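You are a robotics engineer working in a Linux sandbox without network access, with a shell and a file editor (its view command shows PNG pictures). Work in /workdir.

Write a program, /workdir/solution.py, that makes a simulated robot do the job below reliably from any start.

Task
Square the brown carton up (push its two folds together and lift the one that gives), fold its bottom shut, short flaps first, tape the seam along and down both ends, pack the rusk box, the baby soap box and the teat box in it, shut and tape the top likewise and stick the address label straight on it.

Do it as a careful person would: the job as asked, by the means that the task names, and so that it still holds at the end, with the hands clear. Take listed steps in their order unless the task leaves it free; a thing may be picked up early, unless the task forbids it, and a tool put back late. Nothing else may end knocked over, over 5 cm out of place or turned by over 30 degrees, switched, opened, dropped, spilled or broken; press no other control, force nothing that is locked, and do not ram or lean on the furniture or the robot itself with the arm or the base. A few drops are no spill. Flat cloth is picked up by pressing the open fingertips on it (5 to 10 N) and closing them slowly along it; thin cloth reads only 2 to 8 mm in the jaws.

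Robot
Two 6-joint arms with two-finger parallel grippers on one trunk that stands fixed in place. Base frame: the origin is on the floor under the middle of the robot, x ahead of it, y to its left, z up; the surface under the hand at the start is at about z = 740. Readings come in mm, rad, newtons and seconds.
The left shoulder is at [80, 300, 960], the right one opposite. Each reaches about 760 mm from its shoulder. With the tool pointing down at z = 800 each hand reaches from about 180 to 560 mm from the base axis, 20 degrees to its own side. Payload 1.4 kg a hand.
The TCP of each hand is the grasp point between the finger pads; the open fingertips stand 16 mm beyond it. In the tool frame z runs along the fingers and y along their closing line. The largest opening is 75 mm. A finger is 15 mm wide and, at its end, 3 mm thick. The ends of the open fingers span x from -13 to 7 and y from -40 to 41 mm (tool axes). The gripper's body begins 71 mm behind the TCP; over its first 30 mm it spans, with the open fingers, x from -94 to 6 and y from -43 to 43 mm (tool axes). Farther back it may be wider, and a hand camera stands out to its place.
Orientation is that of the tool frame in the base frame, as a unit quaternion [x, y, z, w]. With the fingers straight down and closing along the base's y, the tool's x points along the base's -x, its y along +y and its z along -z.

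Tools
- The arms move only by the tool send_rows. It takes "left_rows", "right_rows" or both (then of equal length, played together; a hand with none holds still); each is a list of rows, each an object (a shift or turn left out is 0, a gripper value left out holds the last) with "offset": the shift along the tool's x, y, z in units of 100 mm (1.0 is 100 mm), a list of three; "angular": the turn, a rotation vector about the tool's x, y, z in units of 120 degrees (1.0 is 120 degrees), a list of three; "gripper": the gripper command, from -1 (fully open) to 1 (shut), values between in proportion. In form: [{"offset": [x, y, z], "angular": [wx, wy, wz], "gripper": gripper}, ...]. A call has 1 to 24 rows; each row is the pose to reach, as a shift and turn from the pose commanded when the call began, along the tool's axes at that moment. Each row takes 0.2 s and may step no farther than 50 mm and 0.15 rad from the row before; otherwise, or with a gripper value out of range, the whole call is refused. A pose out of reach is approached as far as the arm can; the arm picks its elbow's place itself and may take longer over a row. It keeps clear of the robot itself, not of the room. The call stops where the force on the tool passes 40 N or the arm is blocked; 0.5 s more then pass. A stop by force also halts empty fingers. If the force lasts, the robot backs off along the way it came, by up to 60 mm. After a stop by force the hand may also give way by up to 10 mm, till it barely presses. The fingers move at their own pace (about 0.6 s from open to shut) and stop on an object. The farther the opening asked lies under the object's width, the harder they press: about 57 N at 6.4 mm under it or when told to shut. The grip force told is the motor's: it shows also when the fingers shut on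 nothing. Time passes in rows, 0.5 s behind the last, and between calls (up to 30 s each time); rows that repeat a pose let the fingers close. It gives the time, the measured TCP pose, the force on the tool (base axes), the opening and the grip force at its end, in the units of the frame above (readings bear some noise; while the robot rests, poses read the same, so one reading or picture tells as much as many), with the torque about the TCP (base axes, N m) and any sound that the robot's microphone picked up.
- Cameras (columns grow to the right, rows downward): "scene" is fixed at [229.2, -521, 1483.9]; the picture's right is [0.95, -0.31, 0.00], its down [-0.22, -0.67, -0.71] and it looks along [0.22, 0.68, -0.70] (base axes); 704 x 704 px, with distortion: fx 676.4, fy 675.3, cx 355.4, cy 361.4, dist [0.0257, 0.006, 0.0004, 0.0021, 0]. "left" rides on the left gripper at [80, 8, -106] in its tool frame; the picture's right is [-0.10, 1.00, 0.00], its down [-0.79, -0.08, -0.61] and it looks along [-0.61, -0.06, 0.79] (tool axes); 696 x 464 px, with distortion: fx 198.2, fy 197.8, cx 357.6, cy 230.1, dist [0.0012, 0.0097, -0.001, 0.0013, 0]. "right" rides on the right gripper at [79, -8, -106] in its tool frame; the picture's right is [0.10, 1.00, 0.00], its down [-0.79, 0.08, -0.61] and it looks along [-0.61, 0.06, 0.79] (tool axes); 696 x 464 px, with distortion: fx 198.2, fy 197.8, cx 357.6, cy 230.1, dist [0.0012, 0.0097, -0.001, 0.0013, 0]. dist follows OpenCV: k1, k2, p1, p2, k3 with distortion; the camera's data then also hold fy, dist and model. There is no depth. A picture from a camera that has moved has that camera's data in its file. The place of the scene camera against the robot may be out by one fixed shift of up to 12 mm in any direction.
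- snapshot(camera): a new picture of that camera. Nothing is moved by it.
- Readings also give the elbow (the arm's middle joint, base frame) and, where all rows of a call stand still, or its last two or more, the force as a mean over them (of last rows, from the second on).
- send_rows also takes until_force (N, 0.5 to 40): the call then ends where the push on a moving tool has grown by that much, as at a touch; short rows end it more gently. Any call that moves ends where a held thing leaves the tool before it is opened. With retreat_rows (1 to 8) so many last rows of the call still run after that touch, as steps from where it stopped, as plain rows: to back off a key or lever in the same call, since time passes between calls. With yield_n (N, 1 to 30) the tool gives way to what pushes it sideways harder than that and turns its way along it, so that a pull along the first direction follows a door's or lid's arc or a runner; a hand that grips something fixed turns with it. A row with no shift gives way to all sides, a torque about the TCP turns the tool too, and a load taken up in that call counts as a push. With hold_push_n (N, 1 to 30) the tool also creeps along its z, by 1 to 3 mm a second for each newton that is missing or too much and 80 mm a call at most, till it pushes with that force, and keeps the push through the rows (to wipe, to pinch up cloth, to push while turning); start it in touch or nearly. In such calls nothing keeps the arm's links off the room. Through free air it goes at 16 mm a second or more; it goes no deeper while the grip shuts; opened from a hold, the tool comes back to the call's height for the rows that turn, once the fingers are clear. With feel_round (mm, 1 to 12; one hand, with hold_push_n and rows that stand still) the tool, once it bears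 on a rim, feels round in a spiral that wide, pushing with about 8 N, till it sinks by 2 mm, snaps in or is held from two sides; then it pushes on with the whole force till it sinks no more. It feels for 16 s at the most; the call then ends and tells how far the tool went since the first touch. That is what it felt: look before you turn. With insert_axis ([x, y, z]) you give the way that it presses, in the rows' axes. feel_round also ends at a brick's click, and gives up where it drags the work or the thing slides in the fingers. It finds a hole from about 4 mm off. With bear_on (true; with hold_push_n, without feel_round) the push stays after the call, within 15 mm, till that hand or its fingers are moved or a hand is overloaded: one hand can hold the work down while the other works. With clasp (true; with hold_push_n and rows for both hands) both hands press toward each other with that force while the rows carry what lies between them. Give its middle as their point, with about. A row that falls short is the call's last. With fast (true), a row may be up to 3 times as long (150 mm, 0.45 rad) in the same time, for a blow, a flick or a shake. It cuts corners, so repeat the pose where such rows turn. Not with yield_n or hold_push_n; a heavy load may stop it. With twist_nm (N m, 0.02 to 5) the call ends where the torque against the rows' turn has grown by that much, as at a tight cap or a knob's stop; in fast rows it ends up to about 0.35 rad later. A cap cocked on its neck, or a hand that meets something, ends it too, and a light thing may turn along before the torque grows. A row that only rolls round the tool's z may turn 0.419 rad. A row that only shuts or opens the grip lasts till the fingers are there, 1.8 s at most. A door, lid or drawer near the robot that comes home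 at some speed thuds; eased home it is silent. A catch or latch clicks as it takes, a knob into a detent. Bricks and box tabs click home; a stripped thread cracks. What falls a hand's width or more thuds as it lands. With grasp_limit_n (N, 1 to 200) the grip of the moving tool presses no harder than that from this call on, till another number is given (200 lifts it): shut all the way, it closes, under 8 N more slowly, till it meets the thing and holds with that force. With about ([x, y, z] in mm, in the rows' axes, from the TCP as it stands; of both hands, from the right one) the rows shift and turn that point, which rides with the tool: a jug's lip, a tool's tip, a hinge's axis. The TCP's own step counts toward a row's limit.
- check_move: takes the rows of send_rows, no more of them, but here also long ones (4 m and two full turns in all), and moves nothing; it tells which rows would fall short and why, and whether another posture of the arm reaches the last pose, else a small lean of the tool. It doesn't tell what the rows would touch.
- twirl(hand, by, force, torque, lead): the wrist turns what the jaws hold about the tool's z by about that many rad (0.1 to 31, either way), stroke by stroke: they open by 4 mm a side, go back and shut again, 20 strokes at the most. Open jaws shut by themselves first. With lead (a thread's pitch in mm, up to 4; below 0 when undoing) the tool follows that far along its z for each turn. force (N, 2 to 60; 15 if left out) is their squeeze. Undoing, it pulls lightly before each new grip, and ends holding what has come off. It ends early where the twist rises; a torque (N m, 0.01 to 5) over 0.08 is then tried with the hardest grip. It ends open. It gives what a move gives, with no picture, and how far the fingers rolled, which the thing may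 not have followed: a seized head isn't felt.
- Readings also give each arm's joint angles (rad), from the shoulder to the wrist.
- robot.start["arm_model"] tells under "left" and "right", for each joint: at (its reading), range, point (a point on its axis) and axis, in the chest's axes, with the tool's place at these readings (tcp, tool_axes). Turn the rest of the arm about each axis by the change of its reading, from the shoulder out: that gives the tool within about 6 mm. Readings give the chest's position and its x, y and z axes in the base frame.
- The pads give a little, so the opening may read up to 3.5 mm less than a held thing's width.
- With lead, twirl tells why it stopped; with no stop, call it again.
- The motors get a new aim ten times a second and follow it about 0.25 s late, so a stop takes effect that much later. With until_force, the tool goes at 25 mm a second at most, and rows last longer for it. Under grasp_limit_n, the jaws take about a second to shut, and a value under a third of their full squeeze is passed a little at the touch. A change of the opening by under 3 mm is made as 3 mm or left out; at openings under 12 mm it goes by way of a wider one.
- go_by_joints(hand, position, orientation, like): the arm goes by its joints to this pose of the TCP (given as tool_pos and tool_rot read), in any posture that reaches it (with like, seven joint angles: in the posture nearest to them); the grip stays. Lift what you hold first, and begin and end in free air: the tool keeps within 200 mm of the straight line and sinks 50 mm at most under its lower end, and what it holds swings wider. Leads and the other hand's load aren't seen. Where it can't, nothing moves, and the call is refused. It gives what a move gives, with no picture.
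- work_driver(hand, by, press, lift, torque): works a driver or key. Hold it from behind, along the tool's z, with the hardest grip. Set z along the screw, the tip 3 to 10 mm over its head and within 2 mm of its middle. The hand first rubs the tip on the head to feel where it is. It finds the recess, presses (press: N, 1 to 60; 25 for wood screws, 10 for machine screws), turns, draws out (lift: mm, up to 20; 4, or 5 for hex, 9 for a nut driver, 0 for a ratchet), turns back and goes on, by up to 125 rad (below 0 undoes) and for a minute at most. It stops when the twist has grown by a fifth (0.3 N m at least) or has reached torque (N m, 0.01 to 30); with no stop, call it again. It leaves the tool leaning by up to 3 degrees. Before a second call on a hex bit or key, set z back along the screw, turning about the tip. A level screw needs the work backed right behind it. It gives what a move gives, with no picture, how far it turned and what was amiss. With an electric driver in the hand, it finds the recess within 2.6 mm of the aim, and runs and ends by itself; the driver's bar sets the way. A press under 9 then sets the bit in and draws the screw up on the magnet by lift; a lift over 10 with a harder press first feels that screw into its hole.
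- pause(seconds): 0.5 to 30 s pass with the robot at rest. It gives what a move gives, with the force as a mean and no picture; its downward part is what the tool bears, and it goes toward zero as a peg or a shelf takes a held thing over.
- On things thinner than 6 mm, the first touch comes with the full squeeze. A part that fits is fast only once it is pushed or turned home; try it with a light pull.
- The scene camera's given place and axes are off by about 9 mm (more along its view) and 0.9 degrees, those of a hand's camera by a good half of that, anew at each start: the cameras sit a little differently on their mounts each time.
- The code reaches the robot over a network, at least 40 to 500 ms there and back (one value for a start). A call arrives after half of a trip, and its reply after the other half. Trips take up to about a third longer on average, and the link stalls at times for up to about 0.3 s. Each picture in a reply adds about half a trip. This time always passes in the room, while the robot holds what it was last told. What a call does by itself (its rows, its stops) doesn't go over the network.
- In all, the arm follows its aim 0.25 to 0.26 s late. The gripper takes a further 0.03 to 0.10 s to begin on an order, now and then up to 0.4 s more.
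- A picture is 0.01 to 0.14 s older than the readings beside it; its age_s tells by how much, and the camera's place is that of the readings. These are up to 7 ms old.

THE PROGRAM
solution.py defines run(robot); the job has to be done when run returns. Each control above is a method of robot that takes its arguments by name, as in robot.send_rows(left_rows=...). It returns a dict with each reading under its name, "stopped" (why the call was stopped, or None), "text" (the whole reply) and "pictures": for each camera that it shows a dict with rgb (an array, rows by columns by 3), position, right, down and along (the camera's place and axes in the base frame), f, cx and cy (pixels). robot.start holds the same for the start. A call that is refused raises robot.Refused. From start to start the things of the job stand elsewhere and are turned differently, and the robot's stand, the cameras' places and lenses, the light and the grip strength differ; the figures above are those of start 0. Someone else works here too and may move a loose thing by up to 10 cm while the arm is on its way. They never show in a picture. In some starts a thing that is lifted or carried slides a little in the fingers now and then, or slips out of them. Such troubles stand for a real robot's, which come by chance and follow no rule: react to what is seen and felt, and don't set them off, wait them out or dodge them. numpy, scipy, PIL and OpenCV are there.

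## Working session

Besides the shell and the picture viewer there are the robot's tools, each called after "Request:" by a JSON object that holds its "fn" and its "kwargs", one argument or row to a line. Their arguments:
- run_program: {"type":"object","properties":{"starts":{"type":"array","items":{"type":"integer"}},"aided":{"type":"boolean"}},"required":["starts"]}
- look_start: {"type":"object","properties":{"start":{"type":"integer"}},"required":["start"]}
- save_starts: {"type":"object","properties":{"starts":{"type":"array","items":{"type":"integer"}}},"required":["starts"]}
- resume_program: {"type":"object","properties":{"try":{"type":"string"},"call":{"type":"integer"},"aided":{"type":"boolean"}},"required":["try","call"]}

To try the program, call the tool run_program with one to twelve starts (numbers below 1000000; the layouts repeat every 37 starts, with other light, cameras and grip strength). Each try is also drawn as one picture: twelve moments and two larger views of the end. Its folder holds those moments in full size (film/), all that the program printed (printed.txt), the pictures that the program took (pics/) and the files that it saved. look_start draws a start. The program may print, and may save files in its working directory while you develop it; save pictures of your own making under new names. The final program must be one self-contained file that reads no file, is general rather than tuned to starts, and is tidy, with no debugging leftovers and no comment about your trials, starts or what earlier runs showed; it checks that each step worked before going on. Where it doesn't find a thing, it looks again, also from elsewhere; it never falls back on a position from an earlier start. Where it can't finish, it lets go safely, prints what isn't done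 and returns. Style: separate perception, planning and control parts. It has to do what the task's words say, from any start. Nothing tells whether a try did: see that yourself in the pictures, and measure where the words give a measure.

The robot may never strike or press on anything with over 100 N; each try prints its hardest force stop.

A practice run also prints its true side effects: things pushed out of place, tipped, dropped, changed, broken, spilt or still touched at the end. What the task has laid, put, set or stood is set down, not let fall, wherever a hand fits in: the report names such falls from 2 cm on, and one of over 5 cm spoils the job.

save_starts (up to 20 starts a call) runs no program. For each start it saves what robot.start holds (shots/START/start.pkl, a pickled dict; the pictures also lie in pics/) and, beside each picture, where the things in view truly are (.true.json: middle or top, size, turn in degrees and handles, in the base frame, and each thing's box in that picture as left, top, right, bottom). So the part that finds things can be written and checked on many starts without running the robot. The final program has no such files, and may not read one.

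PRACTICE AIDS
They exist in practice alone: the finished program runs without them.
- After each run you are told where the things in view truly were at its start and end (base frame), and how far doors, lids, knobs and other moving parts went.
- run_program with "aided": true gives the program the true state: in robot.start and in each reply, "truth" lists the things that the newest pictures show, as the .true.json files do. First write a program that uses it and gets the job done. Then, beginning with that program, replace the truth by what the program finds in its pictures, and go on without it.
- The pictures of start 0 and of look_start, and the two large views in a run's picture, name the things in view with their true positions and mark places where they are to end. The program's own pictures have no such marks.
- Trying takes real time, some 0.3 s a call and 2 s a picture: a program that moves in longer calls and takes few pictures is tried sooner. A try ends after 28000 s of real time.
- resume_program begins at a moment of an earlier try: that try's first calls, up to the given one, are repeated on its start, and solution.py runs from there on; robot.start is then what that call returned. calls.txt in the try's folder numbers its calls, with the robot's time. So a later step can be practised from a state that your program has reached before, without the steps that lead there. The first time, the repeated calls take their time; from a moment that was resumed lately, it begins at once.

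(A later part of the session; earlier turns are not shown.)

View /workdir/m1.png

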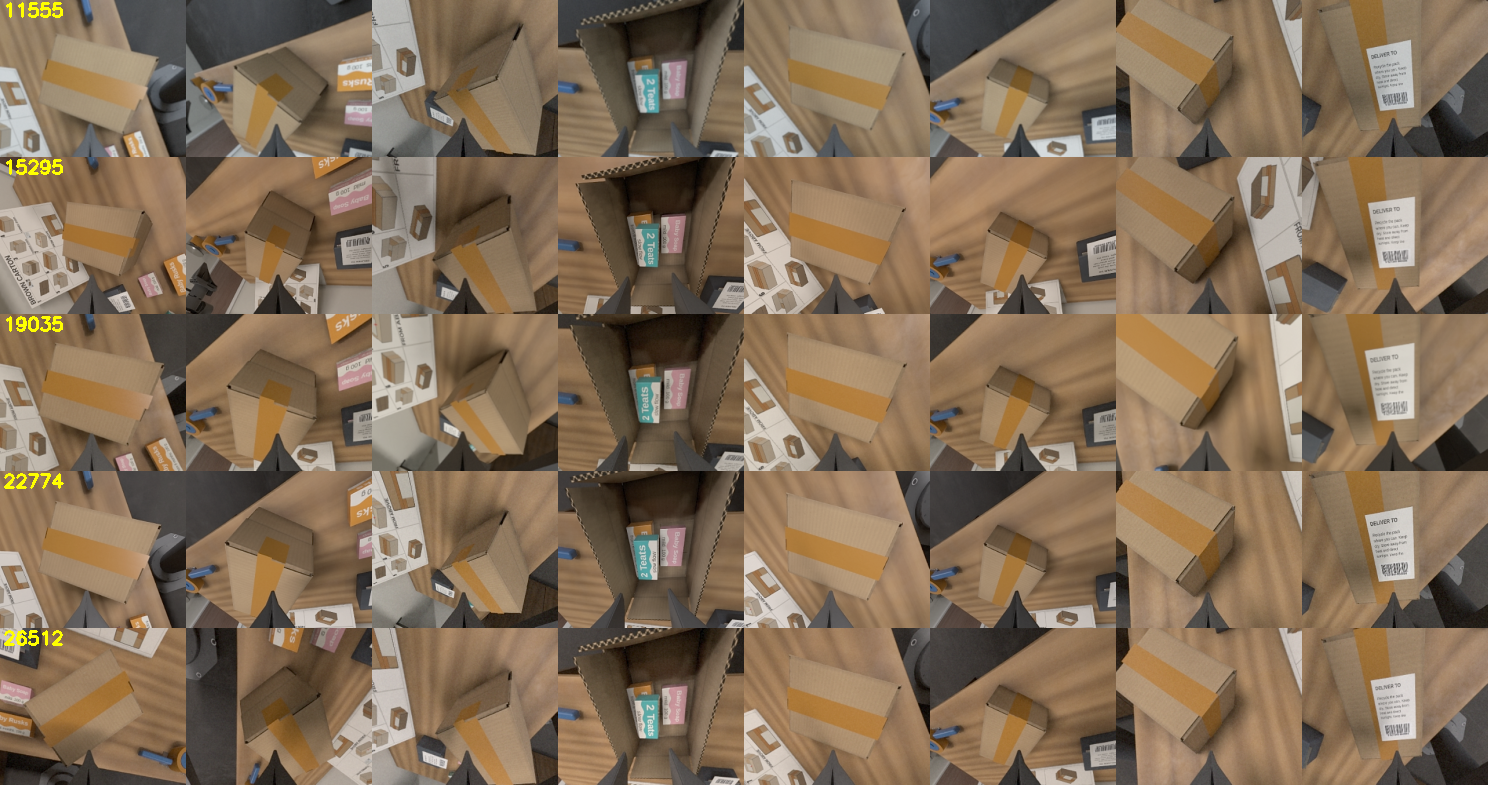

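View /workdir/m.png

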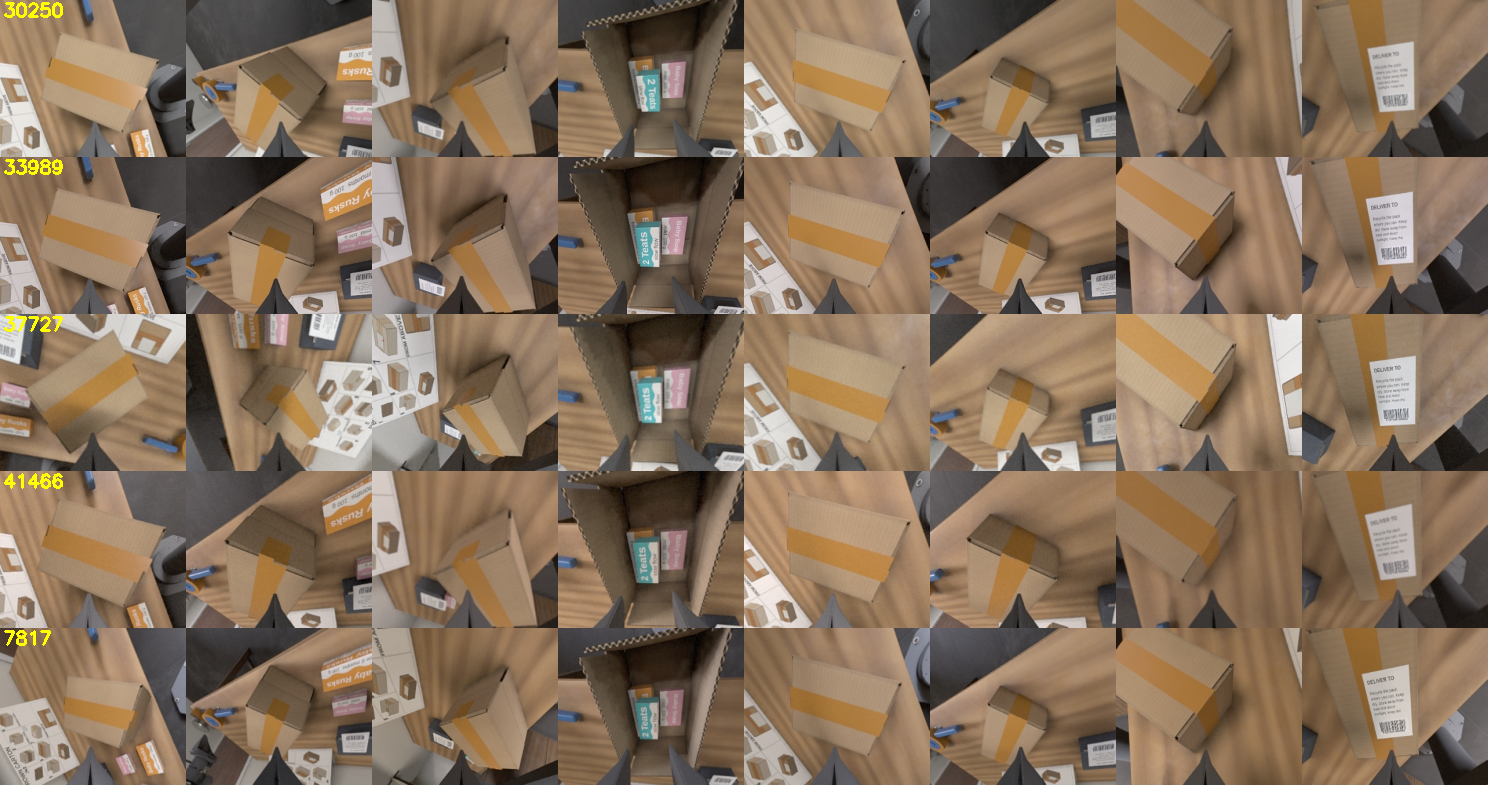

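Request:
{"fn": "run_program", "kwargs": {
  "starts": [111028,148029,185031,222032,259036,296013,333016,370015,407033,444034]
}}

```text
start 111028: the program ran to its end; ended at 904 s after 499 calls; force stops 0; side effects: none; picture: runs/113_start111028/film.png
truly, at the start (base frame, mm): brown carton middle [436.0, -45.0, 742.0], turned -90.0 degrees; rusk box middle [321.0, 170.0, 760.0], turned -88.0 degrees; brown carton inside top [391.0, -45.0, 818.0], turned -90.0 degrees; baby soap box middle [444.0, 179.0, 756.0], turned -94.0 degrees; teat box middle [416.0, 344.0, 760.0], turned 62.0 degrees; address label middle [570.0, 190.0, 815.0], turned -90.0 degrees; brown carton left bottom flap middle [351.0, -10.0, 748.0], turned to 0.0 degrees (shut 90.0, open 0.0); brown carton front bottom flap middle [347.0, -45.0, 742.0], turned to 0.0 degrees (shut 90.0, open 0.0); brown carton left wall middle [436.0, -10.0, 748.0], turned to 2.0 degrees (shut 90.0, open 0.0); brown carton back bottom flap middle [347.0, -195.0, 751.0], turned to 0.0 degrees (shut 90.0, open 0.0); brown carton right bottom flap middle [351.0, -230.0, 744.0], turned to -0.0 degrees (shut 90.0, open 0.0); brown carton back wall middle [436.0, -195.0, 751.0], turned to 178.0 degrees (shut 90.0, open 0.0); brown carton left top flap middle [521.0, -10.0, 748.0], turned to 0.0 degrees (shut 90.0, open 0.0); brown carton right wall middle [436.0, -230.0, 744.0], turned to 2.0 degrees (shut 90.0, open 0.0); label feeder middle [596.0, 190.0, 777.0], turned -90.0 degrees; brown carton front top flap middle [525.0, -45.0, 742.0], turned to 0.0 degrees (shut 90.0, open 0.0)
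truly, at the end (base frame, mm): brown carton middle [415.0, -131.0, 792.0], turned 133.0 degrees; address label middle [454.0, -99.0, 845.0], turned -137.0 degrees; blue tape gun middle [460.0, -476.0, 769.0], turned 10.0 degrees; brown carton front top flap middle [443.0, -105.0, 843.0], turned to 90.3 degrees (shut 90.0, open 0.0); brown carton left top flap middle [522.0, -133.0, 839.0], turned to 89.9 degrees (shut 90.0, open 0.0); brown carton left wall middle [548.0, -161.0, 792.0], turned to 90.1 degrees (shut 90.0, open 0.0); brown carton front bottom flap middle [443.0, -105.0, 742.0], turned to 90.0 degrees (shut 90.0, open 0.0); label feeder middle [596.0, 190.0, 777.0], turned -90.0 degrees; brown carton back top flap middle [501.0, -53.0, 843.0], turned to 90.2 degrees (shut 90.0, open 0.0); brown carton right top flap middle [422.0, -24.0, 839.0], turned to 90.0 degrees (shut 90.0, open 0.0); brown carton right wall middle [396.0, 4.0, 792.0], turned to 90.1 degrees (shut 90.0, open 0.0); brown carton back wall middle [529.0, -27.0, 792.0], turned to 89.9 degrees (shut 90.0, open 0.0)
truly, parts that move: brown carton left bottom flap turns from 90 (shut) to 0 (open) degrees: 0 at the start, -9.3 to 156.3 on the way, 89.7 at the end; brown carton front bottom flap turns from 90 (shut) to 0 (open) degrees: 0 at the start, -1.1 to 90.3 on the way, 90 at the end; brown carton left wall turns from 90 (shut) to 0 (open) degrees: 2 at the start, 2 to 135 on the way, 90.1 at the end; brown carton back bottom flap turns from 90 (shut) to 0 (open) degrees: 0 at the start, -1.4 to 90.3 on the way, 90 at the end; brown carton right bottom flap turns from 90 (shut) to 0 (open) degrees: -0 at the start, -0 to 90.8 on the way, 89.7 at the end; brown carton back wall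 turns from 90 (shut) to 0 (open) degrees: 178 at the start, 45 to 178 on the way, 89.9 at the end; brown carton left top flap turns from 90 (shut) to 0 (open) degrees: 0 at the start, -1.2 to 90.9 on the way, 89.9 at the end; brown carton right wall turns from 90 (shut) to 0 (open) degrees: 2 at the start, 2 to 135 on the way, 90.1 at the end
The carton is packed, taped and labelled.

start 148029: the program ran to its end; ended at 984 s after 506 calls; force stops 0; side effects: none; picture: runs/113_start148029/film.png
truly, at the start (base frame, mm): brown carton middle [436.0, -45.0, 742.0], turned -90.0 degrees; rusk box middle [338.0, 173.0, 760.0], turned -96.0 degrees; brown carton inside top [391.0, -45.0, 818.0], turned -90.0 degrees; baby soap box middle [441.0, 170.0, 756.0], turned -90.0 degrees; teat box middle [430.0, 308.0, 760.0], turned -126.0 degrees; address label middle [570.0, 190.0, 815.0], turned -90.0 degrees; brown carton left bottom flap middle [351.0, -10.0, 748.0], turned to 0.0 degrees (shut 90.0, open 0.0); brown carton front bottom flap middle [347.0, -45.0, 742.0], turned to 0.0 degrees (shut 90.0, open 0.0); cooktop dial middle [20.0, 609.0, 887.0], turned to 210.0 degrees (shut 210.0, open 0.0); brown carton left wall middle [436.0, -10.0, 748.0], turned to 2.0 degrees (shut 90.0, open 0.0); brown carton back bottom flap middle [347.0, -195.0, 751.0], turned to 0.0 degrees (shut 90.0, open 0.0); brown carton right bottom flap middle [351.0, -230.0, 744.0], turned to -0.0 degrees (shut 90.0, open 0.0); brown carton back wall middle [436.0, -195.0, 751.0], turned to 178.0 degrees (shut 90.0, open 0.0); brown carton left top flap middle [521.0, -10.0, 748.0], turned to 0.0 degrees (shut 90.0, open 0.0); brown carton front top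 flap middle [525.0, -45.0, 742.0], turned to 0.0 degrees (shut 90.0, open 0.0); brown carton right wall middle [436.0, -230.0, 744.0], turned to 2.0 degrees (shut 90.0, open 0.0)
truly, at the end (base frame, mm): brown carton middle [417.0, -129.0, 792.0], turned 132.0 degrees; address label middle [448.0, -96.0, 845.0], turned -138.0 degrees; blue tape gun middle [476.0, -445.0, 769.0], turned 7.0 degrees; brown carton front top flap middle [446.0, -104.0, 843.0], turned to 90.3 degrees (shut 90.0, open 0.0); brown carton left top flap middle [523.0, -133.0, 839.0], turned to 90.0 degrees (shut 90.0, open 0.0); brown carton left wall middle [548.0, -161.0, 792.0], turned to 89.2 degrees (shut 90.0, open 0.0); brown carton front bottom flap middle [446.0, -104.0, 742.0], turned to 90.0 degrees (shut 90.0, open 0.0); label feeder middle [596.0, 190.0, 777.0], turned -90.0 degrees; brown carton back top flap middle [502.0, -51.0, 843.0], turned to 90.2 degrees (shut 90.0, open 0.0); brown carton right top flap middle [425.0, -22.0, 839.0], turned to 90.0 degrees (shut 90.0, open 0.0); brown carton right wall middle [400.0, 6.0, 792.0], turned to 89.2 degrees (shut 90.0, open 0.0); brown carton back wall middle [531.0, -25.0, 792.0], turned to 90.8 degrees (shut 90.0, open 0.0); cooktop dial middle [20.0, 609.0, 887.0], turned to 210.0 degrees (shut 210.0, open 0.0)
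truly, parts that move: brown carton left bottom flap turns from 90 (shut) to 0 (open) degrees: 0 at the start, -9.2 to 159.4 on the way, 89.7 at the end; brown carton front bottom flap turns from 90 (shut) to 0 (open) degrees: 0 at the start, -1.5 to 90.3 on the way, 90 at the end; cooktop dial turns from 210 (shut) to 0 (open) degrees: 210 at the start, 210 to 210 on the way, 210 at the end; brown carton left wall turns from 90 (shut) to 0 (open) degrees: 2 at the start, 2 to 135 on the way, 89.2 at the end; brown carton back bottom flap turns from 90 (shut) to 0 (open) degrees: 0 at the start, -1.4 to 90.3 on the way, 90 at the end; brown carton right bottom flap turns from 90 (shut) to 0 (open) degrees: -0 at the start, -0.4 to 92.8 on the way, 89.7 at the end; brown carton back wall turns from 90 (shut) to 0 (open) degrees: 178 at the start, 45 to 178 on the way, 90.8 at the end; brown carton left top flap turns from 90 (shut) to 0 (open) degrees: 0 at the start, -1.3 to 92.9 on the way, 90 at the end
Trying to fetch the tape gun: stopped in row 4 (right hand): the held thing left the tool; the commanded pose is now the measured one
The carton is packed, taped and labelled.

start 185031: the program ran to its end; ended at 1023 s after 533 calls; force stops 0; side effects: none; picture: runs/113_start185031/film.png
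truly, at the start (base frame, mm): brown carton middle [486.0, -45.0, 742.0], turned -90.0 degrees; rusk box middle [380.0, 176.0, 760.0], turned -93.0 degrees; brown carton inside top [441.0, -45.0, 818.0], turned -90.0 degrees; baby soap box middle [495.0, 173.0, 756.0], turned -86.0 degrees; teat box middle [456.0, 312.0, 760.0], turned 61.0 degrees; address label middle [620.0, 190.0, 815.0], turned -90.0 degrees; brown carton front bottom flap middle [397.0, -45.0, 742.0], turned to 0.0 degrees (shut 90.0, open 0.0); brown carton left bottom flap middle [401.0, -10.0, 748.0], turned to 0.0 degrees (shut 90.0, open 0.0); brown carton back bottom flap middle [397.0, -195.0, 751.0], turned to 0.0 degrees (shut 90.0, open 0.0); brown carton left wall middle [486.0, -10.0, 748.0], turned to 2.0 degrees (shut 90.0, open 0.0); brown carton right bottom flap middle [401.0, -230.0, 744.0], turned to -0.0 degrees (shut 90.0, open 0.0); brown carton back wall middle [486.0, -195.0, 751.0], turned to 178.0 degrees (shut 90.0, open 0.0); brown carton right wall middle [486.0, -230.0, 744.0], turned to 2.0 degrees (shut 90.0, open 0.0); brown carton left top flap middle [571.0, -10.0, 748.0], turned to 0.0 degrees (shut 90.0, open 0.0); brown carton front top flap middle [575.0, -45.0, 742.0], turned to 0.0 degrees (shut 90.0, open 0.0); brown carton back top flap middle [575.0, -195.0, 751.0], turned to 0.0 degrees (shut 90.0, open 0.0)
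truly, at the end (base frame, mm): brown carton middle [418.0, -128.0, 792.0], turned 133.0 degrees; address label middle [450.0, -93.0, 845.0], turned -137.0 degrees; blue tape gun middle [547.0, -480.0, 769.0], turned 2.0 degrees; brown carton front top flap middle [446.0, -102.0, 843.0], turned to 90.2 degrees (shut 90.0, open 0.0); brown carton left top flap middle [523.0, -128.0, 839.0], turned to 89.9 degrees (shut 90.0, open 0.0); brown carton left wall middle [550.0, -156.0, 792.0], turned to 89.1 degrees (shut 90.0, open 0.0); brown carton front bottom flap middle [446.0, -102.0, 742.0], turned to 90.0 degrees (shut 90.0, open 0.0); brown carton back top flap middle [500.0, -47.0, 843.0], turned to 90.2 degrees (shut 90.0, open 0.0); brown carton right wall middle [396.0, 7.0, 792.0], turned to 89.1 degrees (shut 90.0, open 0.0); brown carton right top flap middle [423.0, -20.0, 839.0], turned to 89.9 degrees (shut 90.0, open 0.0); cooktop dial middle [70.0, 609.0, 887.0], turned to 210.0 degrees (shut 210.0, open 0.0); label feeder middle [646.0, 190.0, 777.0], turned -90.0 degrees; brown carton back wall middle [528.0, -21.0, 792.0], turned to 90.9 degrees (shut 90.0, open 0.0)
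truly, parts that move: brown carton front bottom flap turns from 90 (shut) to 0 (open) degrees: 0 at the start, -0.8 to 90.3 on the way, 90 at the end; brown carton left bottom flap turns from 90 (shut) to 0 (open) degrees: 0 at the start, -9.2 to 158.3 on the way, 89.7 at the end; brown carton back bottom flap turns from 90 (shut) to 0 (open) degrees: 0 at the start, -1.7 to 90.3 on the way, 90 at the end; brown carton left wall turns from 90 (shut) to 0 (open) degrees: 2 at the start, 2 to 135 on the way, 89.1 at the end; brown carton right bottom flap turns from 90 (shut) to 0 (open) degrees: -0 at the start, -0 to 92.9 on the way, 89.7 at the end; brown carton back wall turns from 90 (shut) to 0 (open) degrees: 178 at the start, 45 to 178 on the way, 90.9 at the end; brown carton right wall turns from 90 (shut) to 0 (open) degrees: 2 at the start, 2 to 135 on the way, 89.1 at the end; brown carton left top flap turns from 90 (shut) to 0 (open) degrees: 0 at the start, -2.8 to 92.5 on the way, 89.9 at the end
Trying to tape the top: the tape gun has slid in the jaws
The carton is packed, taped and labelled.

start 222032: the program ran to its end; ended at 1076 s after 491 calls; force stops 0; side effects: none; picture: runs/113_start222032/film.png
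truly, at the start (base frame, mm): brown carton middle [486.0, -45.0, 742.0], turned -90.0 degrees; rusk box middle [396.0, 170.0, 760.0], turned -90.0 degrees; brown carton inside top [441.0, -45.0, 818.0], turned -90.0 degrees; baby soap box middle [497.0, 170.0, 756.0], turned -88.0 degrees; teat box middle [448.0, 301.0, 760.0], turned -85.0 degrees; address label middle [620.0, 190.0, 815.0], turned -90.0 degrees; brown carton front bottom flap middle [397.0, -45.0, 742.0], turned to 0.0 degrees (shut 90.0, open 0.0); brown carton left bottom flap middle [401.0, -10.0, 748.0], turned to 0.0 degrees (shut 90.0, open 0.0); brown carton back bottom flap middle [397.0, -195.0, 751.0], turned to 0.0 degrees (shut 90.0, open 0.0); brown carton left wall middle [486.0, -10.0, 748.0], turned to 2.0 degrees (shut 90.0, open 0.0); brown carton back wall middle [486.0, -195.0, 751.0], turned to 178.0 degrees (shut 90.0, open 0.0); brown carton left top flap middle [571.0, -10.0, 748.0], turned to 0.0 degrees (shut 90.0, open 0.0); brown carton front top flap middle [575.0, -45.0, 742.0], turned to 0.0 degrees (shut 90.0, open 0.0); brown carton back top flap middle [575.0, -195.0, 751.0], turned to 0.0 degrees (shut 90.0, open 0.0); label feeder middle [646.0, 190.0, 777.0], turned -90.0 degrees
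truly, at the end (base frame, mm): brown carton middle [419.0, -130.0, 792.0], turned 132.0 degrees; address label middle [452.0, -91.0, 845.0], turned -137.0 degrees; blue tape gun middle [546.0, -476.0, 769.0], turned 10.0 degrees; brown carton front top flap middle [447.0, -104.0, 843.0], turned to 90.2 degrees (shut 90.0, open 0.0); brown carton left top flap middle [524.0, -132.0, 839.0], turned to 89.9 degrees (shut 90.0, open 0.0); brown carton left wall middle [550.0, -160.0, 792.0], turned to 88.7 degrees (shut 90.0, open 0.0); brown carton front bottom flap middle [447.0, -104.0, 742.0], turned to 90.0 degrees (shut 90.0, open 0.0); brown carton back top flap middle [502.0, -50.0, 843.0], turned to 90.2 degrees (shut 90.0, open 0.0); brown carton right top flap middle [426.0, -22.0, 839.0], turned to 89.9 degrees (shut 90.0, open 0.0); brown carton right wall middle [399.0, 6.0, 792.0], turned to 88.7 degrees (shut 90.0, open 0.0); label feeder middle [646.0, 190.0, 777.0], turned -90.0 degrees; brown carton back wall middle [530.0, -24.0, 792.0], turned to 91.3 degrees (shut 90.0, open 0.0)
truly, parts that move: brown carton front bottom flap turns from 90 (shut) to 0 (open) degrees: 0 at the start, 0 to 90.3 on the way, 90 at the end; brown carton left bottom flap turns from 90 (shut) to 0 (open) degrees: 0 at the start, -9 to 160.9 on the way, 89.7 at the end; brown carton back bottom flap turns from 90 (shut) to 0 (open) degrees: 0 at the start, -1.4 to 90.3 on the way, 90 at the end; brown carton left wall turns from 90 (shut) to 0 (open) degrees: 2 at the start, 2 to 135 on the way, 88.7 at the end; brown carton back wall turns from 90 (shut) to 0 (open) degrees: 178 at the start, 45 to 178 on the way, 91.3 at the end; brown carton left top flap turns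 from 90 (shut) to 0 (open) degrees: 0 at the start, -1.1 to 94.4 on the way, 89.9 at the end; brown carton front top flap turns from 90 (shut) to 0 (open) degrees: 0 at the start, -3.6 to 90.3 on the way, 90.2 at the end; brown carton back top flap turns from 90 (shut) to 0 (open) degrees: 0 at the start, -2.5 to 90.3 on the way, 90.2 at the end
The carton is packed, taped and labelled.

start 259036: the program ran to its end; ended at 920 s after 499 calls; force stops 0; side effects: none; picture: runs/113_start259036/film.png
truly, at the start (base frame, mm): brown carton middle [436.0, -45.0, 742.0], turned -90.0 degrees; rusk box middle [336.0, 177.0, 760.0], turned -81.0 degrees; brown carton inside top [391.0, -45.0, 818.0], turned -90.0 degrees; baby soap box middle [437.0, 176.0, 756.0], turned -89.0 degrees; teat box middle [393.0, 327.0, 760.0], turned 46.0 degrees; address label middle [570.0, 190.0, 815.0], turned -90.0 degrees; brown carton front bottom flap middle [347.0, -45.0, 742.0], turned to 0.0 degrees (shut 90.0, open 0.0); brown carton left bottom flap middle [351.0, -10.0, 748.0], turned to 0.0 degrees (shut 90.0, open 0.0); brown carton back bottom flap middle [347.0, -195.0, 751.0], turned to 0.0 degrees (shut 90.0, open 0.0); brown carton left wall middle [436.0, -10.0, 748.0], turned to 2.0 degrees (shut 90.0, open 0.0); brown carton back wall middle [436.0, -195.0, 751.0], turned to 178.0 degrees (shut 90.0, open 0.0); brown carton right bottom flap middle [351.0, -230.0, 744.0], turned to -0.0 degrees (shut 90.0, open 0.0); brown carton right wall middle [436.0, -230.0, 744.0], turned to 2.0 degrees (shut 90.0, open 0.0); brown carton left top flap middle [521.0, -10.0, 748.0], turned to 0.0 degrees (shut 90.0, open 0.0); brown carton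 front top flap middle [525.0, -45.0, 742.0], turned to 0.0 degrees (shut 90.0, open 0.0); brown carton back top flap middle [525.0, -195.0, 751.0], turned to 0.0 degrees (shut 90.0, open 0.0)
truly, at the end (base frame, mm): brown carton middle [415.0, -129.0, 792.0], turned 131.0 degrees; address label middle [447.0, -95.0, 846.0], turned -138.0 degrees; blue tape gun middle [501.0, -465.0, 769.0], turned 2.0 degrees; brown carton front top flap middle [443.0, -104.0, 843.0], turned to 90.3 degrees (shut 90.0, open 0.0); brown carton left top flap middle [520.0, -133.0, 839.0], turned to 89.9 degrees (shut 90.0, open 0.0); brown carton left wall middle [545.0, -161.0, 792.0], turned to 88.8 degrees (shut 90.0, open 0.0); brown carton front bottom flap middle [443.0, -104.0, 742.0], turned to 90.0 degrees (shut 90.0, open 0.0); label feeder middle [596.0, 190.0, 777.0], turned -90.0 degrees; brown carton back top flap middle [499.0, -51.0, 843.0], turned to 90.2 degrees (shut 90.0, open 0.0); brown carton right wall middle [397.0, 6.0, 792.0], turned to 88.8 degrees (shut 90.0, open 0.0); brown carton right top flap middle [423.0, -22.0, 839.0], turned to 89.9 degrees (shut 90.0, open 0.0); brown carton back wall middle [528.0, -26.0, 792.0], turned to 91.2 degrees (shut 90.0, open 0.0)
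truly, parts that move: brown carton front bottom flap turns from 90 (shut) to 0 (open) degrees: 0 at the start, -1.7 to 90.3 on the way, 90 at the end; brown carton left bottom flap turns from 90 (shut) to 0 (open) degrees: 0 at the start, -9 to 161.2 on the way, 89.7 at the end; brown carton back bottom flap turns from 90 (shut) to 0 (open) degrees: 0 at the start, -1.5 to 90.3 on the way, 90 at the end; brown carton left wall turns from 90 (shut) to 0 (open) degrees: 2 at the start, 2 to 135 on the way, 88.8 at the end; brown carton back wall turns from 90 (shut) to 0 (open) degrees: 178 at the start, 45 to 178 on the way, 91.2 at the end; brown carton right bottom flap turns from 90 (shut) to 0 (open) degrees: -0 at the start, -0.4 to 93.5 on the way, 89.7 at the end; brown carton right wall turns from 90 (shut) to 0 (open) degrees: 2 at the start, 2 to 135 on the way, 88.8 at the end; brown carton left top flap turns from 90 (shut) to 0 (open) degrees: 0 at the start, -0.6 to 93 on the way, 89.9 at the end
The carton is packed, taped and labelled.

start 296013: the program ran to its end; ended at 916 s after 501 calls; force stops 0; side effects: none; picture: runs/113_start296013/film.png
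truly, at the start (base frame, mm): brown carton middle [486.0, -45.0, 742.0], turned -90.0 degrees; rusk box middle [385.0, 176.0, 760.0], turned -86.0 degrees; brown carton inside top [441.0, -45.0, 818.0], turned -90.0 degrees; baby soap box middle [487.0, 170.0, 756.0], turned -90.0 degrees; teat box middle [455.0, 320.0, 760.0], turned -109.0 degrees; address label middle [620.0, 190.0, 815.0], turned -90.0 degrees; brown carton left bottom flap middle [401.0, -10.0, 748.0], turned to 0.0 degrees (shut 90.0, open 0.0); brown carton front bottom flap middle [397.0, -45.0, 742.0], turned to 0.0 degrees (shut 90.0, open 0.0); brown carton back bottom flap middle [397.0, -195.0, 751.0], turned to 0.0 degrees (shut 90.0, open 0.0); brown carton left wall middle [486.0, -10.0, 748.0], turned to 2.0 degrees (shut 90.0, open 0.0); brown carton right bottom flap middle [401.0, -230.0, 744.0], turned to -0.0 degrees (shut 90.0, open 0.0); brown carton back wall middle [486.0, -195.0, 751.0], turned to 178.0 degrees (shut 90.0, open 0.0); brown carton right wall middle [486.0, -230.0, 744.0], turned to 2.0 degrees (shut 90.0, open 0.0); brown carton left top flap middle [571.0, -10.0, 748.0], turned to 0.0 degrees (shut 90.0, open 0.0); brown carton front top flap middle [575.0, -45.0, 742.0], turned to 0.0 degrees (shut 90.0, open 0.0); brown carton back top flap middle [575.0, -195.0, 751.0], turned to 0.0 degrees (shut 90.0, open 0.0)
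truly, at the end (base frame, mm): brown carton middle [417.0, -128.0, 792.0], turned 133.0 degrees; address label middle [452.0, -92.0, 845.0], turned -137.0 degrees; blue tape gun middle [520.0, -490.0, 769.0], turned 1.0 degrees; brown carton front top flap middle [445.0, -102.0, 843.0], turned to 90.3 degrees (shut 90.0, open 0.0); brown carton left top flap middle [523.0, -129.0, 839.0], turned to 90.0 degrees (shut 90.0, open 0.0); brown carton left wall middle [549.0, -157.0, 792.0], turned to 89.5 degrees (shut 90.0, open 0.0); brown carton front bottom flap middle [445.0, -102.0, 742.0], turned to 90.0 degrees (shut 90.0, open 0.0); brown carton back top flap middle [501.0, -48.0, 843.0], turned to 90.2 degrees (shut 90.0, open 0.0); brown carton right top flap middle [424.0, -21.0, 839.0], turned to 90.0 degrees (shut 90.0, open 0.0); brown carton right wall middle [398.0, 7.0, 792.0], turned to 89.5 degrees (shut 90.0, open 0.0); label feeder middle [646.0, 190.0, 777.0], turned -90.0 degrees; brown carton back wall middle [529.0, -23.0, 792.0], turned to 90.5 degrees (shut 90.0, open 0.0)
truly, parts that move: brown carton left bottom flap turns from 90 (shut) to 0 (open) degrees: 0 at the start, -9.4 to 160.4 on the way, 89.7 at the end; brown carton front bottom flap turns from 90 (shut) to 0 (open) degrees: 0 at the start, -2.1 to 90.3 on the way, 90 at the end; brown carton back bottom flap turns from 90 (shut) to 0 (open) degrees: 0 at the start, -1.4 to 90.3 on the way, 90 at the end; brown carton left wall turns from 90 (shut) to 0 (open) degrees: 2 at the start, 2 to 135 on the way, 89.5 at the end; brown carton right bottom flap turns from 90 (shut) to 0 (open) degrees: -0 at the start, -0 to 90.5 on the way, 89.7 at the end; brown carton back wall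 turns from 90 (shut) to 0 (open) degrees: 178 at the start, 45 to 178 on the way, 90.5 at the end; brown carton right wall turns from 90 (shut) to 0 (open) degrees: 2 at the start, 2 to 135 on the way, 89.5 at the end; brown carton left top flap turns from 90 (shut) to 0 (open) degrees: 0 at the start, -0.7 to 93 on the way, 90 at the end
The carton is packed, taped and labelled.

start 333016: the program ran to its end; ended at 1076 s after 508 calls; force stops 0; side effects: none; picture: runs/113_start333016/film.png
truly, at the start (base frame, mm): brown carton middle [436.0, 5.0, 742.0], turned -90.0 degrees; rusk box middle [318.0, 225.0, 760.0], turned -104.0 degrees; brown carton inside top [391.0, 5.0, 818.0], turned -90.0 degrees; baby soap box middle [441.0, 220.0, 756.0], turned -90.0 degrees; teat box middle [392.0, 394.0, 760.0], turned -53.0 degrees; address label middle [570.0, 240.0, 815.0], turned -90.0 degrees; brown carton left bottom flap middle [351.0, 40.0, 748.0], turned to 0.0 degrees (shut 90.0, open 0.0); brown carton front bottom flap middle [347.0, 5.0, 742.0], turned to 0.0 degrees (shut 90.0, open 0.0); brown carton back bottom flap middle [347.0, -145.0, 751.0], turned to 0.0 degrees (shut 90.0, open 0.0); brown carton left wall middle [436.0, 40.0, 748.0], turned to 2.0 degrees (shut 90.0, open 0.0); brown carton right bottom flap middle [351.0, -180.0, 744.0], turned to -0.0 degrees (shut 90.0, open 0.0); brown carton back wall middle [436.0, -145.0, 751.0], turned to 178.0 degrees (shut 90.0, open 0.0); brown carton right wall middle [436.0, -180.0, 744.0], turned to 2.0 degrees (shut 90.0, open 0.0); brown carton left top flap middle [521.0, 40.0, 748.0], turned to 0.0 degrees (shut 90.0, open 0.0); brown carton front top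 flap middle [525.0, 5.0, 742.0], turned to 0.0 degrees (shut 90.0, open 0.0); brown carton back top flap middle [525.0, -145.0, 751.0], turned to 0.0 degrees (shut 90.0, open 0.0)
truly, at the end (base frame, mm): brown carton middle [410.0, -129.0, 792.0], turned 131.0 degrees; address label middle [443.0, -96.0, 846.0], turned -138.0 degrees; blue tape gun middle [447.0, -418.0, 769.0], turned 1.0 degrees; brown carton left top flap middle [515.0, -133.0, 839.0], turned to 89.9 degrees (shut 90.0, open 0.0); brown carton front top flap middle [439.0, -104.0, 843.0], turned to 90.3 degrees (shut 90.0, open 0.0); brown carton left wall middle [540.0, -161.0, 792.0], turned to 88.6 degrees (shut 90.0, open 0.0); brown carton front bottom flap middle [439.0, -104.0, 742.0], turned to 90.0 degrees (shut 90.0, open 0.0); label feeder middle [596.0, 240.0, 777.0], turned -90.0 degrees; brown carton back top flap middle [495.0, -50.0, 843.0], turned to 90.2 degrees (shut 90.0, open 0.0); brown carton right wall middle [393.0, 7.0, 792.0], turned to 88.6 degrees (shut 90.0, open 0.0); brown carton right top flap middle [419.0, -21.0, 839.0], turned to 90.0 degrees (shut 90.0, open 0.0); brown carton back wall middle [523.0, -25.0, 792.0], turned to 91.4 degrees (shut 90.0, open 0.0)
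truly, parts that move: brown carton left bottom flap turns from 90 (shut) to 0 (open) degrees: 0 at the start, -8.8 to 159.9 on the way, 89.7 at the end; brown carton front bottom flap turns from 90 (shut) to 0 (open) degrees: 0 at the start, -1 to 90.3 on the way, 90 at the end; brown carton back bottom flap turns from 90 (shut) to 0 (open) degrees: 0 at the start, -1.4 to 90.3 on the way, 90 at the end; brown carton left wall turns from 90 (shut) to 0 (open) degrees: 2 at the start, 2 to 135 on the way, 88.6 at the end; brown carton right bottom flap turns from 90 (shut) to 0 (open) degrees: -0 at the start, -1.6 to 91.6 on the way, 89.7 at the end; brown carton back wall turns from 90 (shut) to 0 (open) degrees: 178 at the start, 45 to 178 on the way, 91.4 at the end; brown carton right wall turns from 90 (shut) to 0 (open) degrees: 2 at the start, 2 to 135 on the way, 88.6 at the end; brown carton left top flap turns from 90 (shut) to 0 (open) degrees: 0 at the start, -1.6 to 93 on the way, 89.9 at the end
The carton is packed, taped and labelled.

start 370015: the program ran to its end; ended at 1243 s after 571 calls; force stops 0; side effects: none; picture: runs/113_start370015/film.png
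truly, at the start (base frame, mm): brown carton middle [312.0, -163.0, 742.0], turned -135.0 degrees; rusk box middle [395.0, 68.0, 760.0], turned -137.0 degrees; brown carton inside top [280.0, -132.0, 818.0], turned -135.0 degrees; baby soap box middle [467.0, -15.0, 756.0], turned -135.0 degrees; teat box middle [565.0, 126.0, 760.0], turned 120.0 degrees; address label middle [573.0, -92.0, 815.0], turned -135.0 degrees; brown carton front top flap middle [375.0, -226.0, 742.0], turned to 0.0 degrees (shut 90.0, open 0.0); brown carton left top flap middle [397.0, -199.0, 748.0], turned to 0.0 degrees (shut 90.0, open 0.0); brown carton left wall middle [337.0, -139.0, 748.0], turned to 2.0 degrees (shut 90.0, open 0.0); brown carton back top flap middle [269.0, -332.0, 751.0], turned to 0.0 degrees (shut 90.0, open 0.0); brown carton back wall middle [206.0, -269.0, 751.0], turned to 178.0 degrees (shut 90.0, open 0.0); brown carton front bottom flap middle [249.0, -101.0, 742.0], turned to 0.0 degrees (shut 90.0, open 0.0); brown carton left bottom flap middle [277.0, -79.0, 748.0], turned to 0.0 degrees (shut 90.0, open 0.0); brown carton back bottom flap middle [143.0, -207.0, 751.0], turned to 0.0 degrees (shut 90.0, open 0.0); carton leaflet middle [532.0, -455.0, 873.0], turned -136.0 degrees; label feeder middle [591.0, -110.0, 777.0], turned -135.0 degrees
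truly, at the end (base frame, mm): brown carton middle [338.0, -263.0, 792.0], turned 133.0 degrees; address label middle [373.0, -232.0, 845.0], turned -137.0 degrees; brown carton left top flap middle [444.0, -263.0, 839.0], turned to 89.9 degrees (shut 90.0, open 0.0); brown carton front top flap middle [366.0, -236.0, 843.0], turned to 90.2 degrees (shut 90.0, open 0.0); brown carton left wall middle [470.0, -290.0, 792.0], turned to 89.2 degrees (shut 90.0, open 0.0); carton leaflet middle [532.0, -455.0, 873.0], turned -136.0 degrees; brown carton back top flap middle [421.0, -182.0, 843.0], turned to 90.2 degrees (shut 90.0, open 0.0); brown carton right top flap middle [343.0, -155.0, 839.0], turned to 89.9 degrees (shut 90.0, open 0.0); brown carton back wall middle [449.0, -156.0, 792.0], turned to 90.8 degrees (shut 90.0, open 0.0); brown carton right wall middle [317.0, -128.0, 792.0], turned to 89.2 degrees (shut 90.0, open 0.0); label feeder middle [591.0, -110.0, 777.0], turned -135.0 degrees; blue tape gun middle [39.0, -520.0, 769.0], turned -28.0 degrees
truly, parts that move: brown carton front top flap turns from 90 (shut) to 0 (open) degrees: 0 at the start, -3.1 to 90.3 on the way, 90.2 at the end; brown carton left top flap turns from 90 (shut) to 0 (open) degrees: 0 at the start, -0.5 to 92.3 on the way, 89.9 at the end; brown carton left wall turns from 90 (shut) to 0 (open) degrees: 2 at the start, 2 to 135 on the way, 89.2 at the end; brown carton back top flap turns from 90 (shut) to 0 (open) degrees: 0 at the start, -0.2 to 90.3 on the way, 90.2 at the end; brown carton back wall turns from 90 (shut) to 0 (open) degrees: 178 at the start, 45 to 178 on the way, 90.8 at the end; brown carton front bottom flap turns from 90 (shut) to 0 (open)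 degrees: 0 at the start, -1.4 to 90.3 on the way, 90 at the end; brown carton left bottom flap turns from 90 (shut) to 0 (open) degrees: 0 at the start, -9.4 to 159.1 on the way, 89.7 at the end; brown carton back bottom flap turns from 90 (shut) to 0 (open) degrees: 0 at the start, -1.4 to 90.3 on the way, 90 at the end
Trying to pack the rusk box: there is no room for the fingers round the rusk box
Trying to pack the teat box: there is no room for the fingers round the teat box
The carton is packed, taped and labelled.

start 407033: the program ran to its end; ended at 692 s after 363 calls; force stops 0; side effects: none; picture: runs/113_start407033/film.png
truly, at the start (base frame, mm): brown carton middle [383.0, -234.0, 742.0], turned -135.0 degrees; rusk box middle [457.0, -4.0, 760.0], turned -136.0 degrees; brown carton inside top [351.0, -203.0, 818.0], turned -135.0 degrees; baby soap box middle [542.0, -82.0, 756.0], turned -143.0 degrees; teat box middle [628.0, 58.0, 760.0], turned -152.0 degrees; address label middle [643.0, -163.0, 815.0], turned -135.0 degrees; brown carton back wall middle [277.0, -340.0, 751.0], turned to 178.0 degrees (shut 90.0, open 0.0); brown carton back bottom flap middle [214.0, -277.0, 751.0], turned to 0.0 degrees (shut 90.0, open 0.0); brown carton front bottom flap middle [320.0, -171.0, 742.0], turned to 0.0 degrees (shut 90.0, open 0.0); brown carton left bottom flap middle [347.0, -149.0, 748.0], turned to 0.0 degrees (shut 90.0, open 0.0); brown carton left wall middle [407.0, -209.0, 748.0], turned to 2.0 degrees (shut 90.0, open 0.0); brown carton back top flap middle [339.0, -403.0, 751.0], turned to 0.0 degrees (shut 90.0, open 0.0); brown carton front top flap middle [445.0, -297.0, 742.0], turned to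 0.0 degrees (shut 90.0, open 0.0); brown carton left top flap middle [467.0, -269.0, 748.0], turned to 0.0 degrees (shut 90.0, open 0.0); label feeder middle [662.0, -181.0, 777.0], turned -135.0 degrees; carton leaflet middle [598.0, -517.0, 873.0], turned -139.0 degrees
truly, at the end (base frame, mm): brown carton middle [375.0, -135.0, 792.0], turned -175.0 degrees; rusk box middle [571.0, 126.0, 760.0], turned -120.0 degrees; baby soap box middle [496.0, 118.0, 756.0], turned -128.0 degrees; teat box middle [630.0, 60.0, 760.0], turned -155.0 degrees; address label middle [643.0, -163.0, 815.0], turned -135.0 degrees; blue tape gun middle [338.0, -427.0, 769.0], turned -109.0 degrees; brown carton front top flap middle [375.0, -134.0, 881.0], turned to 0.6 degrees (shut 90.0, open 0.0); carton leaflet middle [598.0, -517.0, 873.0], turned -139.0 degrees; brown carton back top flap middle [355.0, 17.0, 881.0], turned to 0.6 degrees (shut 90.0, open 0.0); brown carton front bottom flap middle [371.0, -97.0, 742.0], turned to 90.2 degrees (shut 90.0, open 0.0); brown carton right top flap middle [254.0, -69.0, 877.0], turned to 0.1 degrees (shut 90.0, open 0.0); brown carton left top flap middle [476.0, -48.0, 877.0], turned to 0.1 degrees (shut 90.0, open 0.0); brown carton back wall middle [355.0, 18.0, 792.0], turned to 92.1 degrees (shut 90.0, open 0.0); brown carton right wall middle [253.0, -69.0, 792.0], turned to 87.9 degrees (shut 90.0, open 0.0); brown carton left wall middle [476.0, -48.0, 792.0], turned to 87.9 degrees (shut 90.0, open 0.0); label feeder middle [662.0, -181.0, 777.0], turned -135.0 degrees
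truly, parts that move: brown carton back wall turns from 90 (shut) to 0 (open) degrees: 178 at the start, 45 to 178 on the way, 92.1 at the end; brown carton back bottom flap turns from 90 (shut) to 0 (open) degrees: 0 at the start, -1.6 to 90.3 on the way, 90.2 at the end; brown carton front bottom flap turns from 90 (shut) to 0 (open) degrees: 0 at the start, -1.8 to 90.3 on the way, 90.2 at the end; brown carton left bottom flap turns from 90 (shut) to 0 (open) degrees: 0 at the start, -9.3 to 159.6 on the way, 89.9 at the end; brown carton left wall turns from 90 (shut) to 0 (open) degrees: 2 at the start, 2 to 135 on the way, 87.9 at the end; brown carton back top flap turns from 90 (shut) to 0 (open) degrees: 0 at the start, -1.3 to 4.7 on the way, 0.6 at the end; brown carton front top flap turns from 90 (shut) to 0 (open) degrees: 0 at the start, -2.7 to 3.5 on the way, 0.6 at the end; brown carton left top flap turns from 90 (shut) to 0 (open) degrees: 0 at the start, 0 to 0.1 on the way, 0.1 at the end
Trying to pack the rusk box: there is no room for the fingers round the rusk box
Trying to pack the rusk box: there is no room for the fingers round the rusk box
Trying to pack the rusk box: there is no room for the fingers round the rusk box
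Trying to pack the rusk box: there is no room for the fingers round the rusk box
Not done: pack the rusk box, pack the baby soap box, pack the teat box, fold the top, tape the top, take the label, stick the label on, put the tape gun back

start 444034: the program ran to its end; ended at 930 s after 496 calls; force stops 0; side effects: none; picture: runs/113_start444034/film.png
truly, at the start (base frame, mm): rusk box middle [376.0, 225.0, 760.0], turned -96.0 degrees; brown carton inside top [441.0, 5.0, 818.0], turned -90.0 degrees; baby soap box middle [491.0, 220.0, 756.0], turned -90.0 degrees; teat box middle [442.0, 380.0, 760.0], turned -68.0 degrees; address label middle [620.0, 240.0, 815.0], turned -90.0 degrees; brown carton front bottom flap middle [397.0, 5.0, 742.0], turned to 0.0 degrees (shut 90.0, open 0.0); brown carton back bottom flap middle [397.0, -145.0, 751.0], turned to 0.0 degrees (shut 90.0, open 0.0); brown carton left bottom flap middle [401.0, 40.0, 748.0], turned to 0.0 degrees (shut 90.0, open 0.0); brown carton right bottom flap middle [401.0, -180.0, 744.0], turned to -0.0 degrees (shut 90.0, open 0.0); brown carton back wall middle [486.0, -145.0, 751.0], turned to 178.0 degrees (shut 90.0, open 0.0); brown carton left wall middle [486.0, 40.0, 748.0], turned to 2.0 degrees (shut 90.0, open 0.0); brown carton right wall middle [486.0, -180.0, 744.0], turned to 2.0 degrees (shut 90.0, open 0.0); brown carton front top flap middle [575.0, 5.0, 742.0], turned to 0.0 degrees (shut 90.0, open 0.0); brown carton left top flap middle [571.0, 40.0, 748.0], turned to 0.0 degrees (shut 90.0, open 0.0); brown carton back top flap middle [575.0, -145.0, 751.0], turned to 0.0 degrees (shut 90.0, open 0.0); brown carton right top flap middle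 [571.0, -180.0, 744.0], turned to -0.0 degrees (shut 90.0, open 0.0)
truly, at the end (base frame, mm): brown carton middle [412.0, -128.0, 792.0], turned 132.0 degrees; address label middle [455.0, -97.0, 845.0], turned -136.0 degrees; blue tape gun middle [502.0, -394.0, 769.0], turned 2.0 degrees; brown carton front top flap middle [440.0, -102.0, 843.0], turned to 90.3 degrees (shut 90.0, open 0.0); brown carton left top flap middle [518.0, -131.0, 839.0], turned to 89.9 degrees (shut 90.0, open 0.0); brown carton left wall middle [544.0, -159.0, 792.0], turned to 89.8 degrees (shut 90.0, open 0.0); brown carton front bottom flap middle [440.0, -102.0, 742.0], turned to 90.0 degrees (shut 90.0, open 0.0); brown carton back top flap middle [498.0, -50.0, 843.0], turned to 90.2 degrees (shut 90.0, open 0.0); brown carton right wall middle [394.0, 7.0, 792.0], turned to 89.8 degrees (shut 90.0, open 0.0); brown carton right top flap middle [420.0, -21.0, 839.0], turned to 90.0 degrees (shut 90.0, open 0.0); label feeder middle [646.0, 240.0, 777.0], turned -90.0 degrees; brown carton back wall middle [526.0, -24.0, 792.0], turned to 90.2 degrees (shut 90.0, open 0.0)
truly, parts that move: brown carton front bottom flap turns from 90 (shut) to 0 (open) degrees: 0 at the start, -0.1 to 90.3 on the way, 90 at the end; brown carton back bottom flap turns from 90 (shut) to 0 (open) degrees: 0 at the start, -1.3 to 90.3 on the way, 90 at the end; brown carton left bottom flap turns from 90 (shut) to 0 (open) degrees: 0 at the start, -9.3 to 159.5 on the way, 89.7 at the end; brown carton right bottom flap turns from 90 (shut) to 0 (open) degrees: -0 at the start, -0 to 93.5 on the way, 89.7 at the end; brown carton back wall turns from 90 (shut) to 0 (open) degrees: 178 at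 the start, 45 to 178 on the way, 90.2 at the end; brown carton left wall turns from 90 (shut) to 0 (open) degrees: 2 at the start, 2 to 135 on the way, 89.8 at the end; brown carton right wall turns from 90 (shut) to 0 (open) degrees: 2 at the start, 2 to 135 on the way, 89.8 at the end; brown carton front top flap turns from 90 (shut) to 0 (open) degrees: 0 at the start, -2.8 to 90.3 on the way, 90.3 at the end
The carton is packed, taped and labelled.
```

```bash
cd /workdir; sed -n '/def is_in_the_way/,$p' src/f_zlayout.py; grep -n "def box_grip" -A14 src/f_poses.py; grep -n "def margin" -A16 src/c_room.py; grep -n "    def find" -A32 src/e_vision.py; ls runs/113_start407033/pics/*.png | tail -14 | xargs -n1 basename | tr '\n' ' '
```

```text
    def is_in_the_way(self, name):
        return distance(self.room.things[name], {**self.reserved, "flat": opening_space(self.flat)}) < 6

    def aside(self, held):
        """A place out of the way for the box in the left hand, if possible one that an upright hand reaches."""
        def margins(T):
            yield 3 * self.on_table(T, *size[:2]) + 30
            yield distance(block(T, size), {**things, **self.reserved, "flat": opening_space(self.flat)})
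            grip = inv(T) @ eased(LEFT, T @ held.grip)
            yield 25 - 60 * gap(grip, held.grip)[1]
            yield self.room_to_grip(held.name, T, grip)

        size, things = GOODS[held.name], self.room.blocks(but=("table",))
        return best_place(pose((600, 260, held.origin[2, 3]), held.origin[:3, :3]), margins, 15)

    def room_to_grip(self, name, T, grip):
        return margin(LEFT, [T @ grip, eased(LEFT, backed(T @ grip, 80))], self.room.blocks(but=(name, "table")), opening=75)

    def best_grip(self, name, T):
        """The left hand's grip on a box at T, with the fingers as upright as there is room for."""
        def worth(angles):
            room = self.room_to_grip(name, T, box_grip(GOODS[name], *angles))
            return min(room, 8) + min(room, 25) / 8 - abs(angles[1]) / 8 - abs(angles[2]) / 3

        return box_grip(GOODS[name], *max(product((0, 180), (0, -6, 6), (0, -4, 4)), key=worth))

    def in_the_open(self, name):
        """A place with room to grip a box, and where to bear on the box to slide it there without rolling it over."""
        def margins(T):
            yield 3 * self.on_table(T, *size[:2])
            yield from (distance(block(between(start, T, f), size), things) / f for f in (1, 0.6, 0.3))
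            yield max(self.room_to_grip(name, T, box_grip(size, turn)) for turn in (0, 180))

        size, start, things = GOODS[name], self.room.things[name][0], self.room.blocks(but=(name, "table"))
        goal = best_place(start, margins, 18, turns=(0,))
        return goal, Z * size[2] / 2 - 8 * unit(app(inv(start), goal[:3, 3]) + X)
204:def box_grip(size, turn=0, pitch=0, roll=0):
205-    """The hand on a box, behind its middle, so that the box comes to lie clear of the near flap's swing."""
206-    return pose((0, 0, 0), rot(Z, turn)) @ put((-16, 0, size[2] / 2 - 19), rot(X, roll) @ rot(Y, pitch) @ down(0))
207-
208-
209-LABEL_GRIP = put((-41, 0, 0), aimed(60, 0, 90))
210-LABEL_SPOT = pose((0, -30, TOP + 0.5))
211-
212-
213-def label_pinch(L):
214-    """Jaws round the waiting label's end, high enough that they do not pry it against the feeder's edge."""
215-    return L @ pose((5, 0, 8)) @ LABEL_GRIP
216-
217-
218-def peeling_way(L):
175:def margin(hand, poses, blocks, load=(), opening=20):
176-    """The least room (mm) that these poses of a hand leave to the blocks and to the joints' limits."""
177-    centres, radii = arm_balls(hand, [joints(hand, T) for T in poses], np.array([*hand_balls(opening), *load]))
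178-    room = Obstacles(blocks)(centres.reshape(-1, 3)).min(1).reshape(len(poses), -1) - radii
179-    return min(room.min(), 120 * min(leeway(hand, T) for T in poses))
180-
181-
182-LATTICE = np.mgrid[-1:1:9j, -1:1:9j, -1:1:7j].reshape(3, -1).T
183-
184-
185-def distance(one, blocks):
186-    """How far one block is from the nearest of the others."""
187-    return Obstacles(blocks)(app(one[0], LATTICE * one[1])).min()
188-
189-
190-JOINT_WEIGHT = np.array([450, 450, 380, 240, 180, 110.0])       # mm of motion per rad
191-RANDOM = np.random.default_rng(0)
385:    def find(self, name, hand, spread=LOOSE, here=False):
386-        """Looks round a thing's last place, from several sides till a picture bears out where it is; tells its pose."""
387-        for view in self.views(hand, self.extent(name), name, 5, here):
388-            before = self.pose_of(name)
389-            self.distrust(name, spread)
390-            seen = self.sight([view], name, 140, MOST_TURN.get(name, 30))
391-            self.distrust(name, ())
392-            if seen and near(before, self.pose_of(name), 22, 0.2):
393-                return self.pose_of(name)
394-        raise Trouble(f"the {name} is not to be seen")
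395-
396-    def tell_apart(self, states):
397-        """Takes the carton to be in that one of these states (pose, skew) which best fits a few pictures."""
398-        def quality(state):
399-            carton.pose, carton.skew = state
400-            return sum(self.match(view, "carton", 160, 40)[0] for view in views)
401-
402-        carton, views = self.room.carton, list(self.views(LEFT, self.extent("carton"), "carton", 3))
403-        self.distrust("carton", LYING)
404-        log('apart', [round(100 * quality(state)) for state in states])
405-        carton.pose, carton.skew = max(states, key=quality)
406-        self.find("carton", LEFT, LYING if abs(carton.skew) > 5 else SHUT)
407-
408-    def is_in_place(self, name, hand, spread=LOOSE):
409-        """Tells from one picture, taken where the hand is, whether a thing is still where it was found."""
410-        self.distrust(name, spread)
411-        quality, changes, _ = self.match(self.view(hand, middle_of(self.extent(name))), name, 120, 5)
412-        self.distrust(name, ())
413-        place_note(self, name, hand, quality, changes[self.slots[name]])
414-        return DRY or quality > GOOD_FIT[name] and np.linalg.norm(changes[self.slots[name]][:2]) < 10
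415-
416-    def looks_white(self, name, hand):
417-        """Tells from one picture, taken where the hand is, whether a label's place is lighter than its surroundings."""
327_left.png 341_right.png 343_right.png 347_left.png 362_left.png 364_left.png 371_left.png 374_left.png 380_left.png 383_left.png 390_left.png 393_left.png 399_left.png 402_left.png 
```

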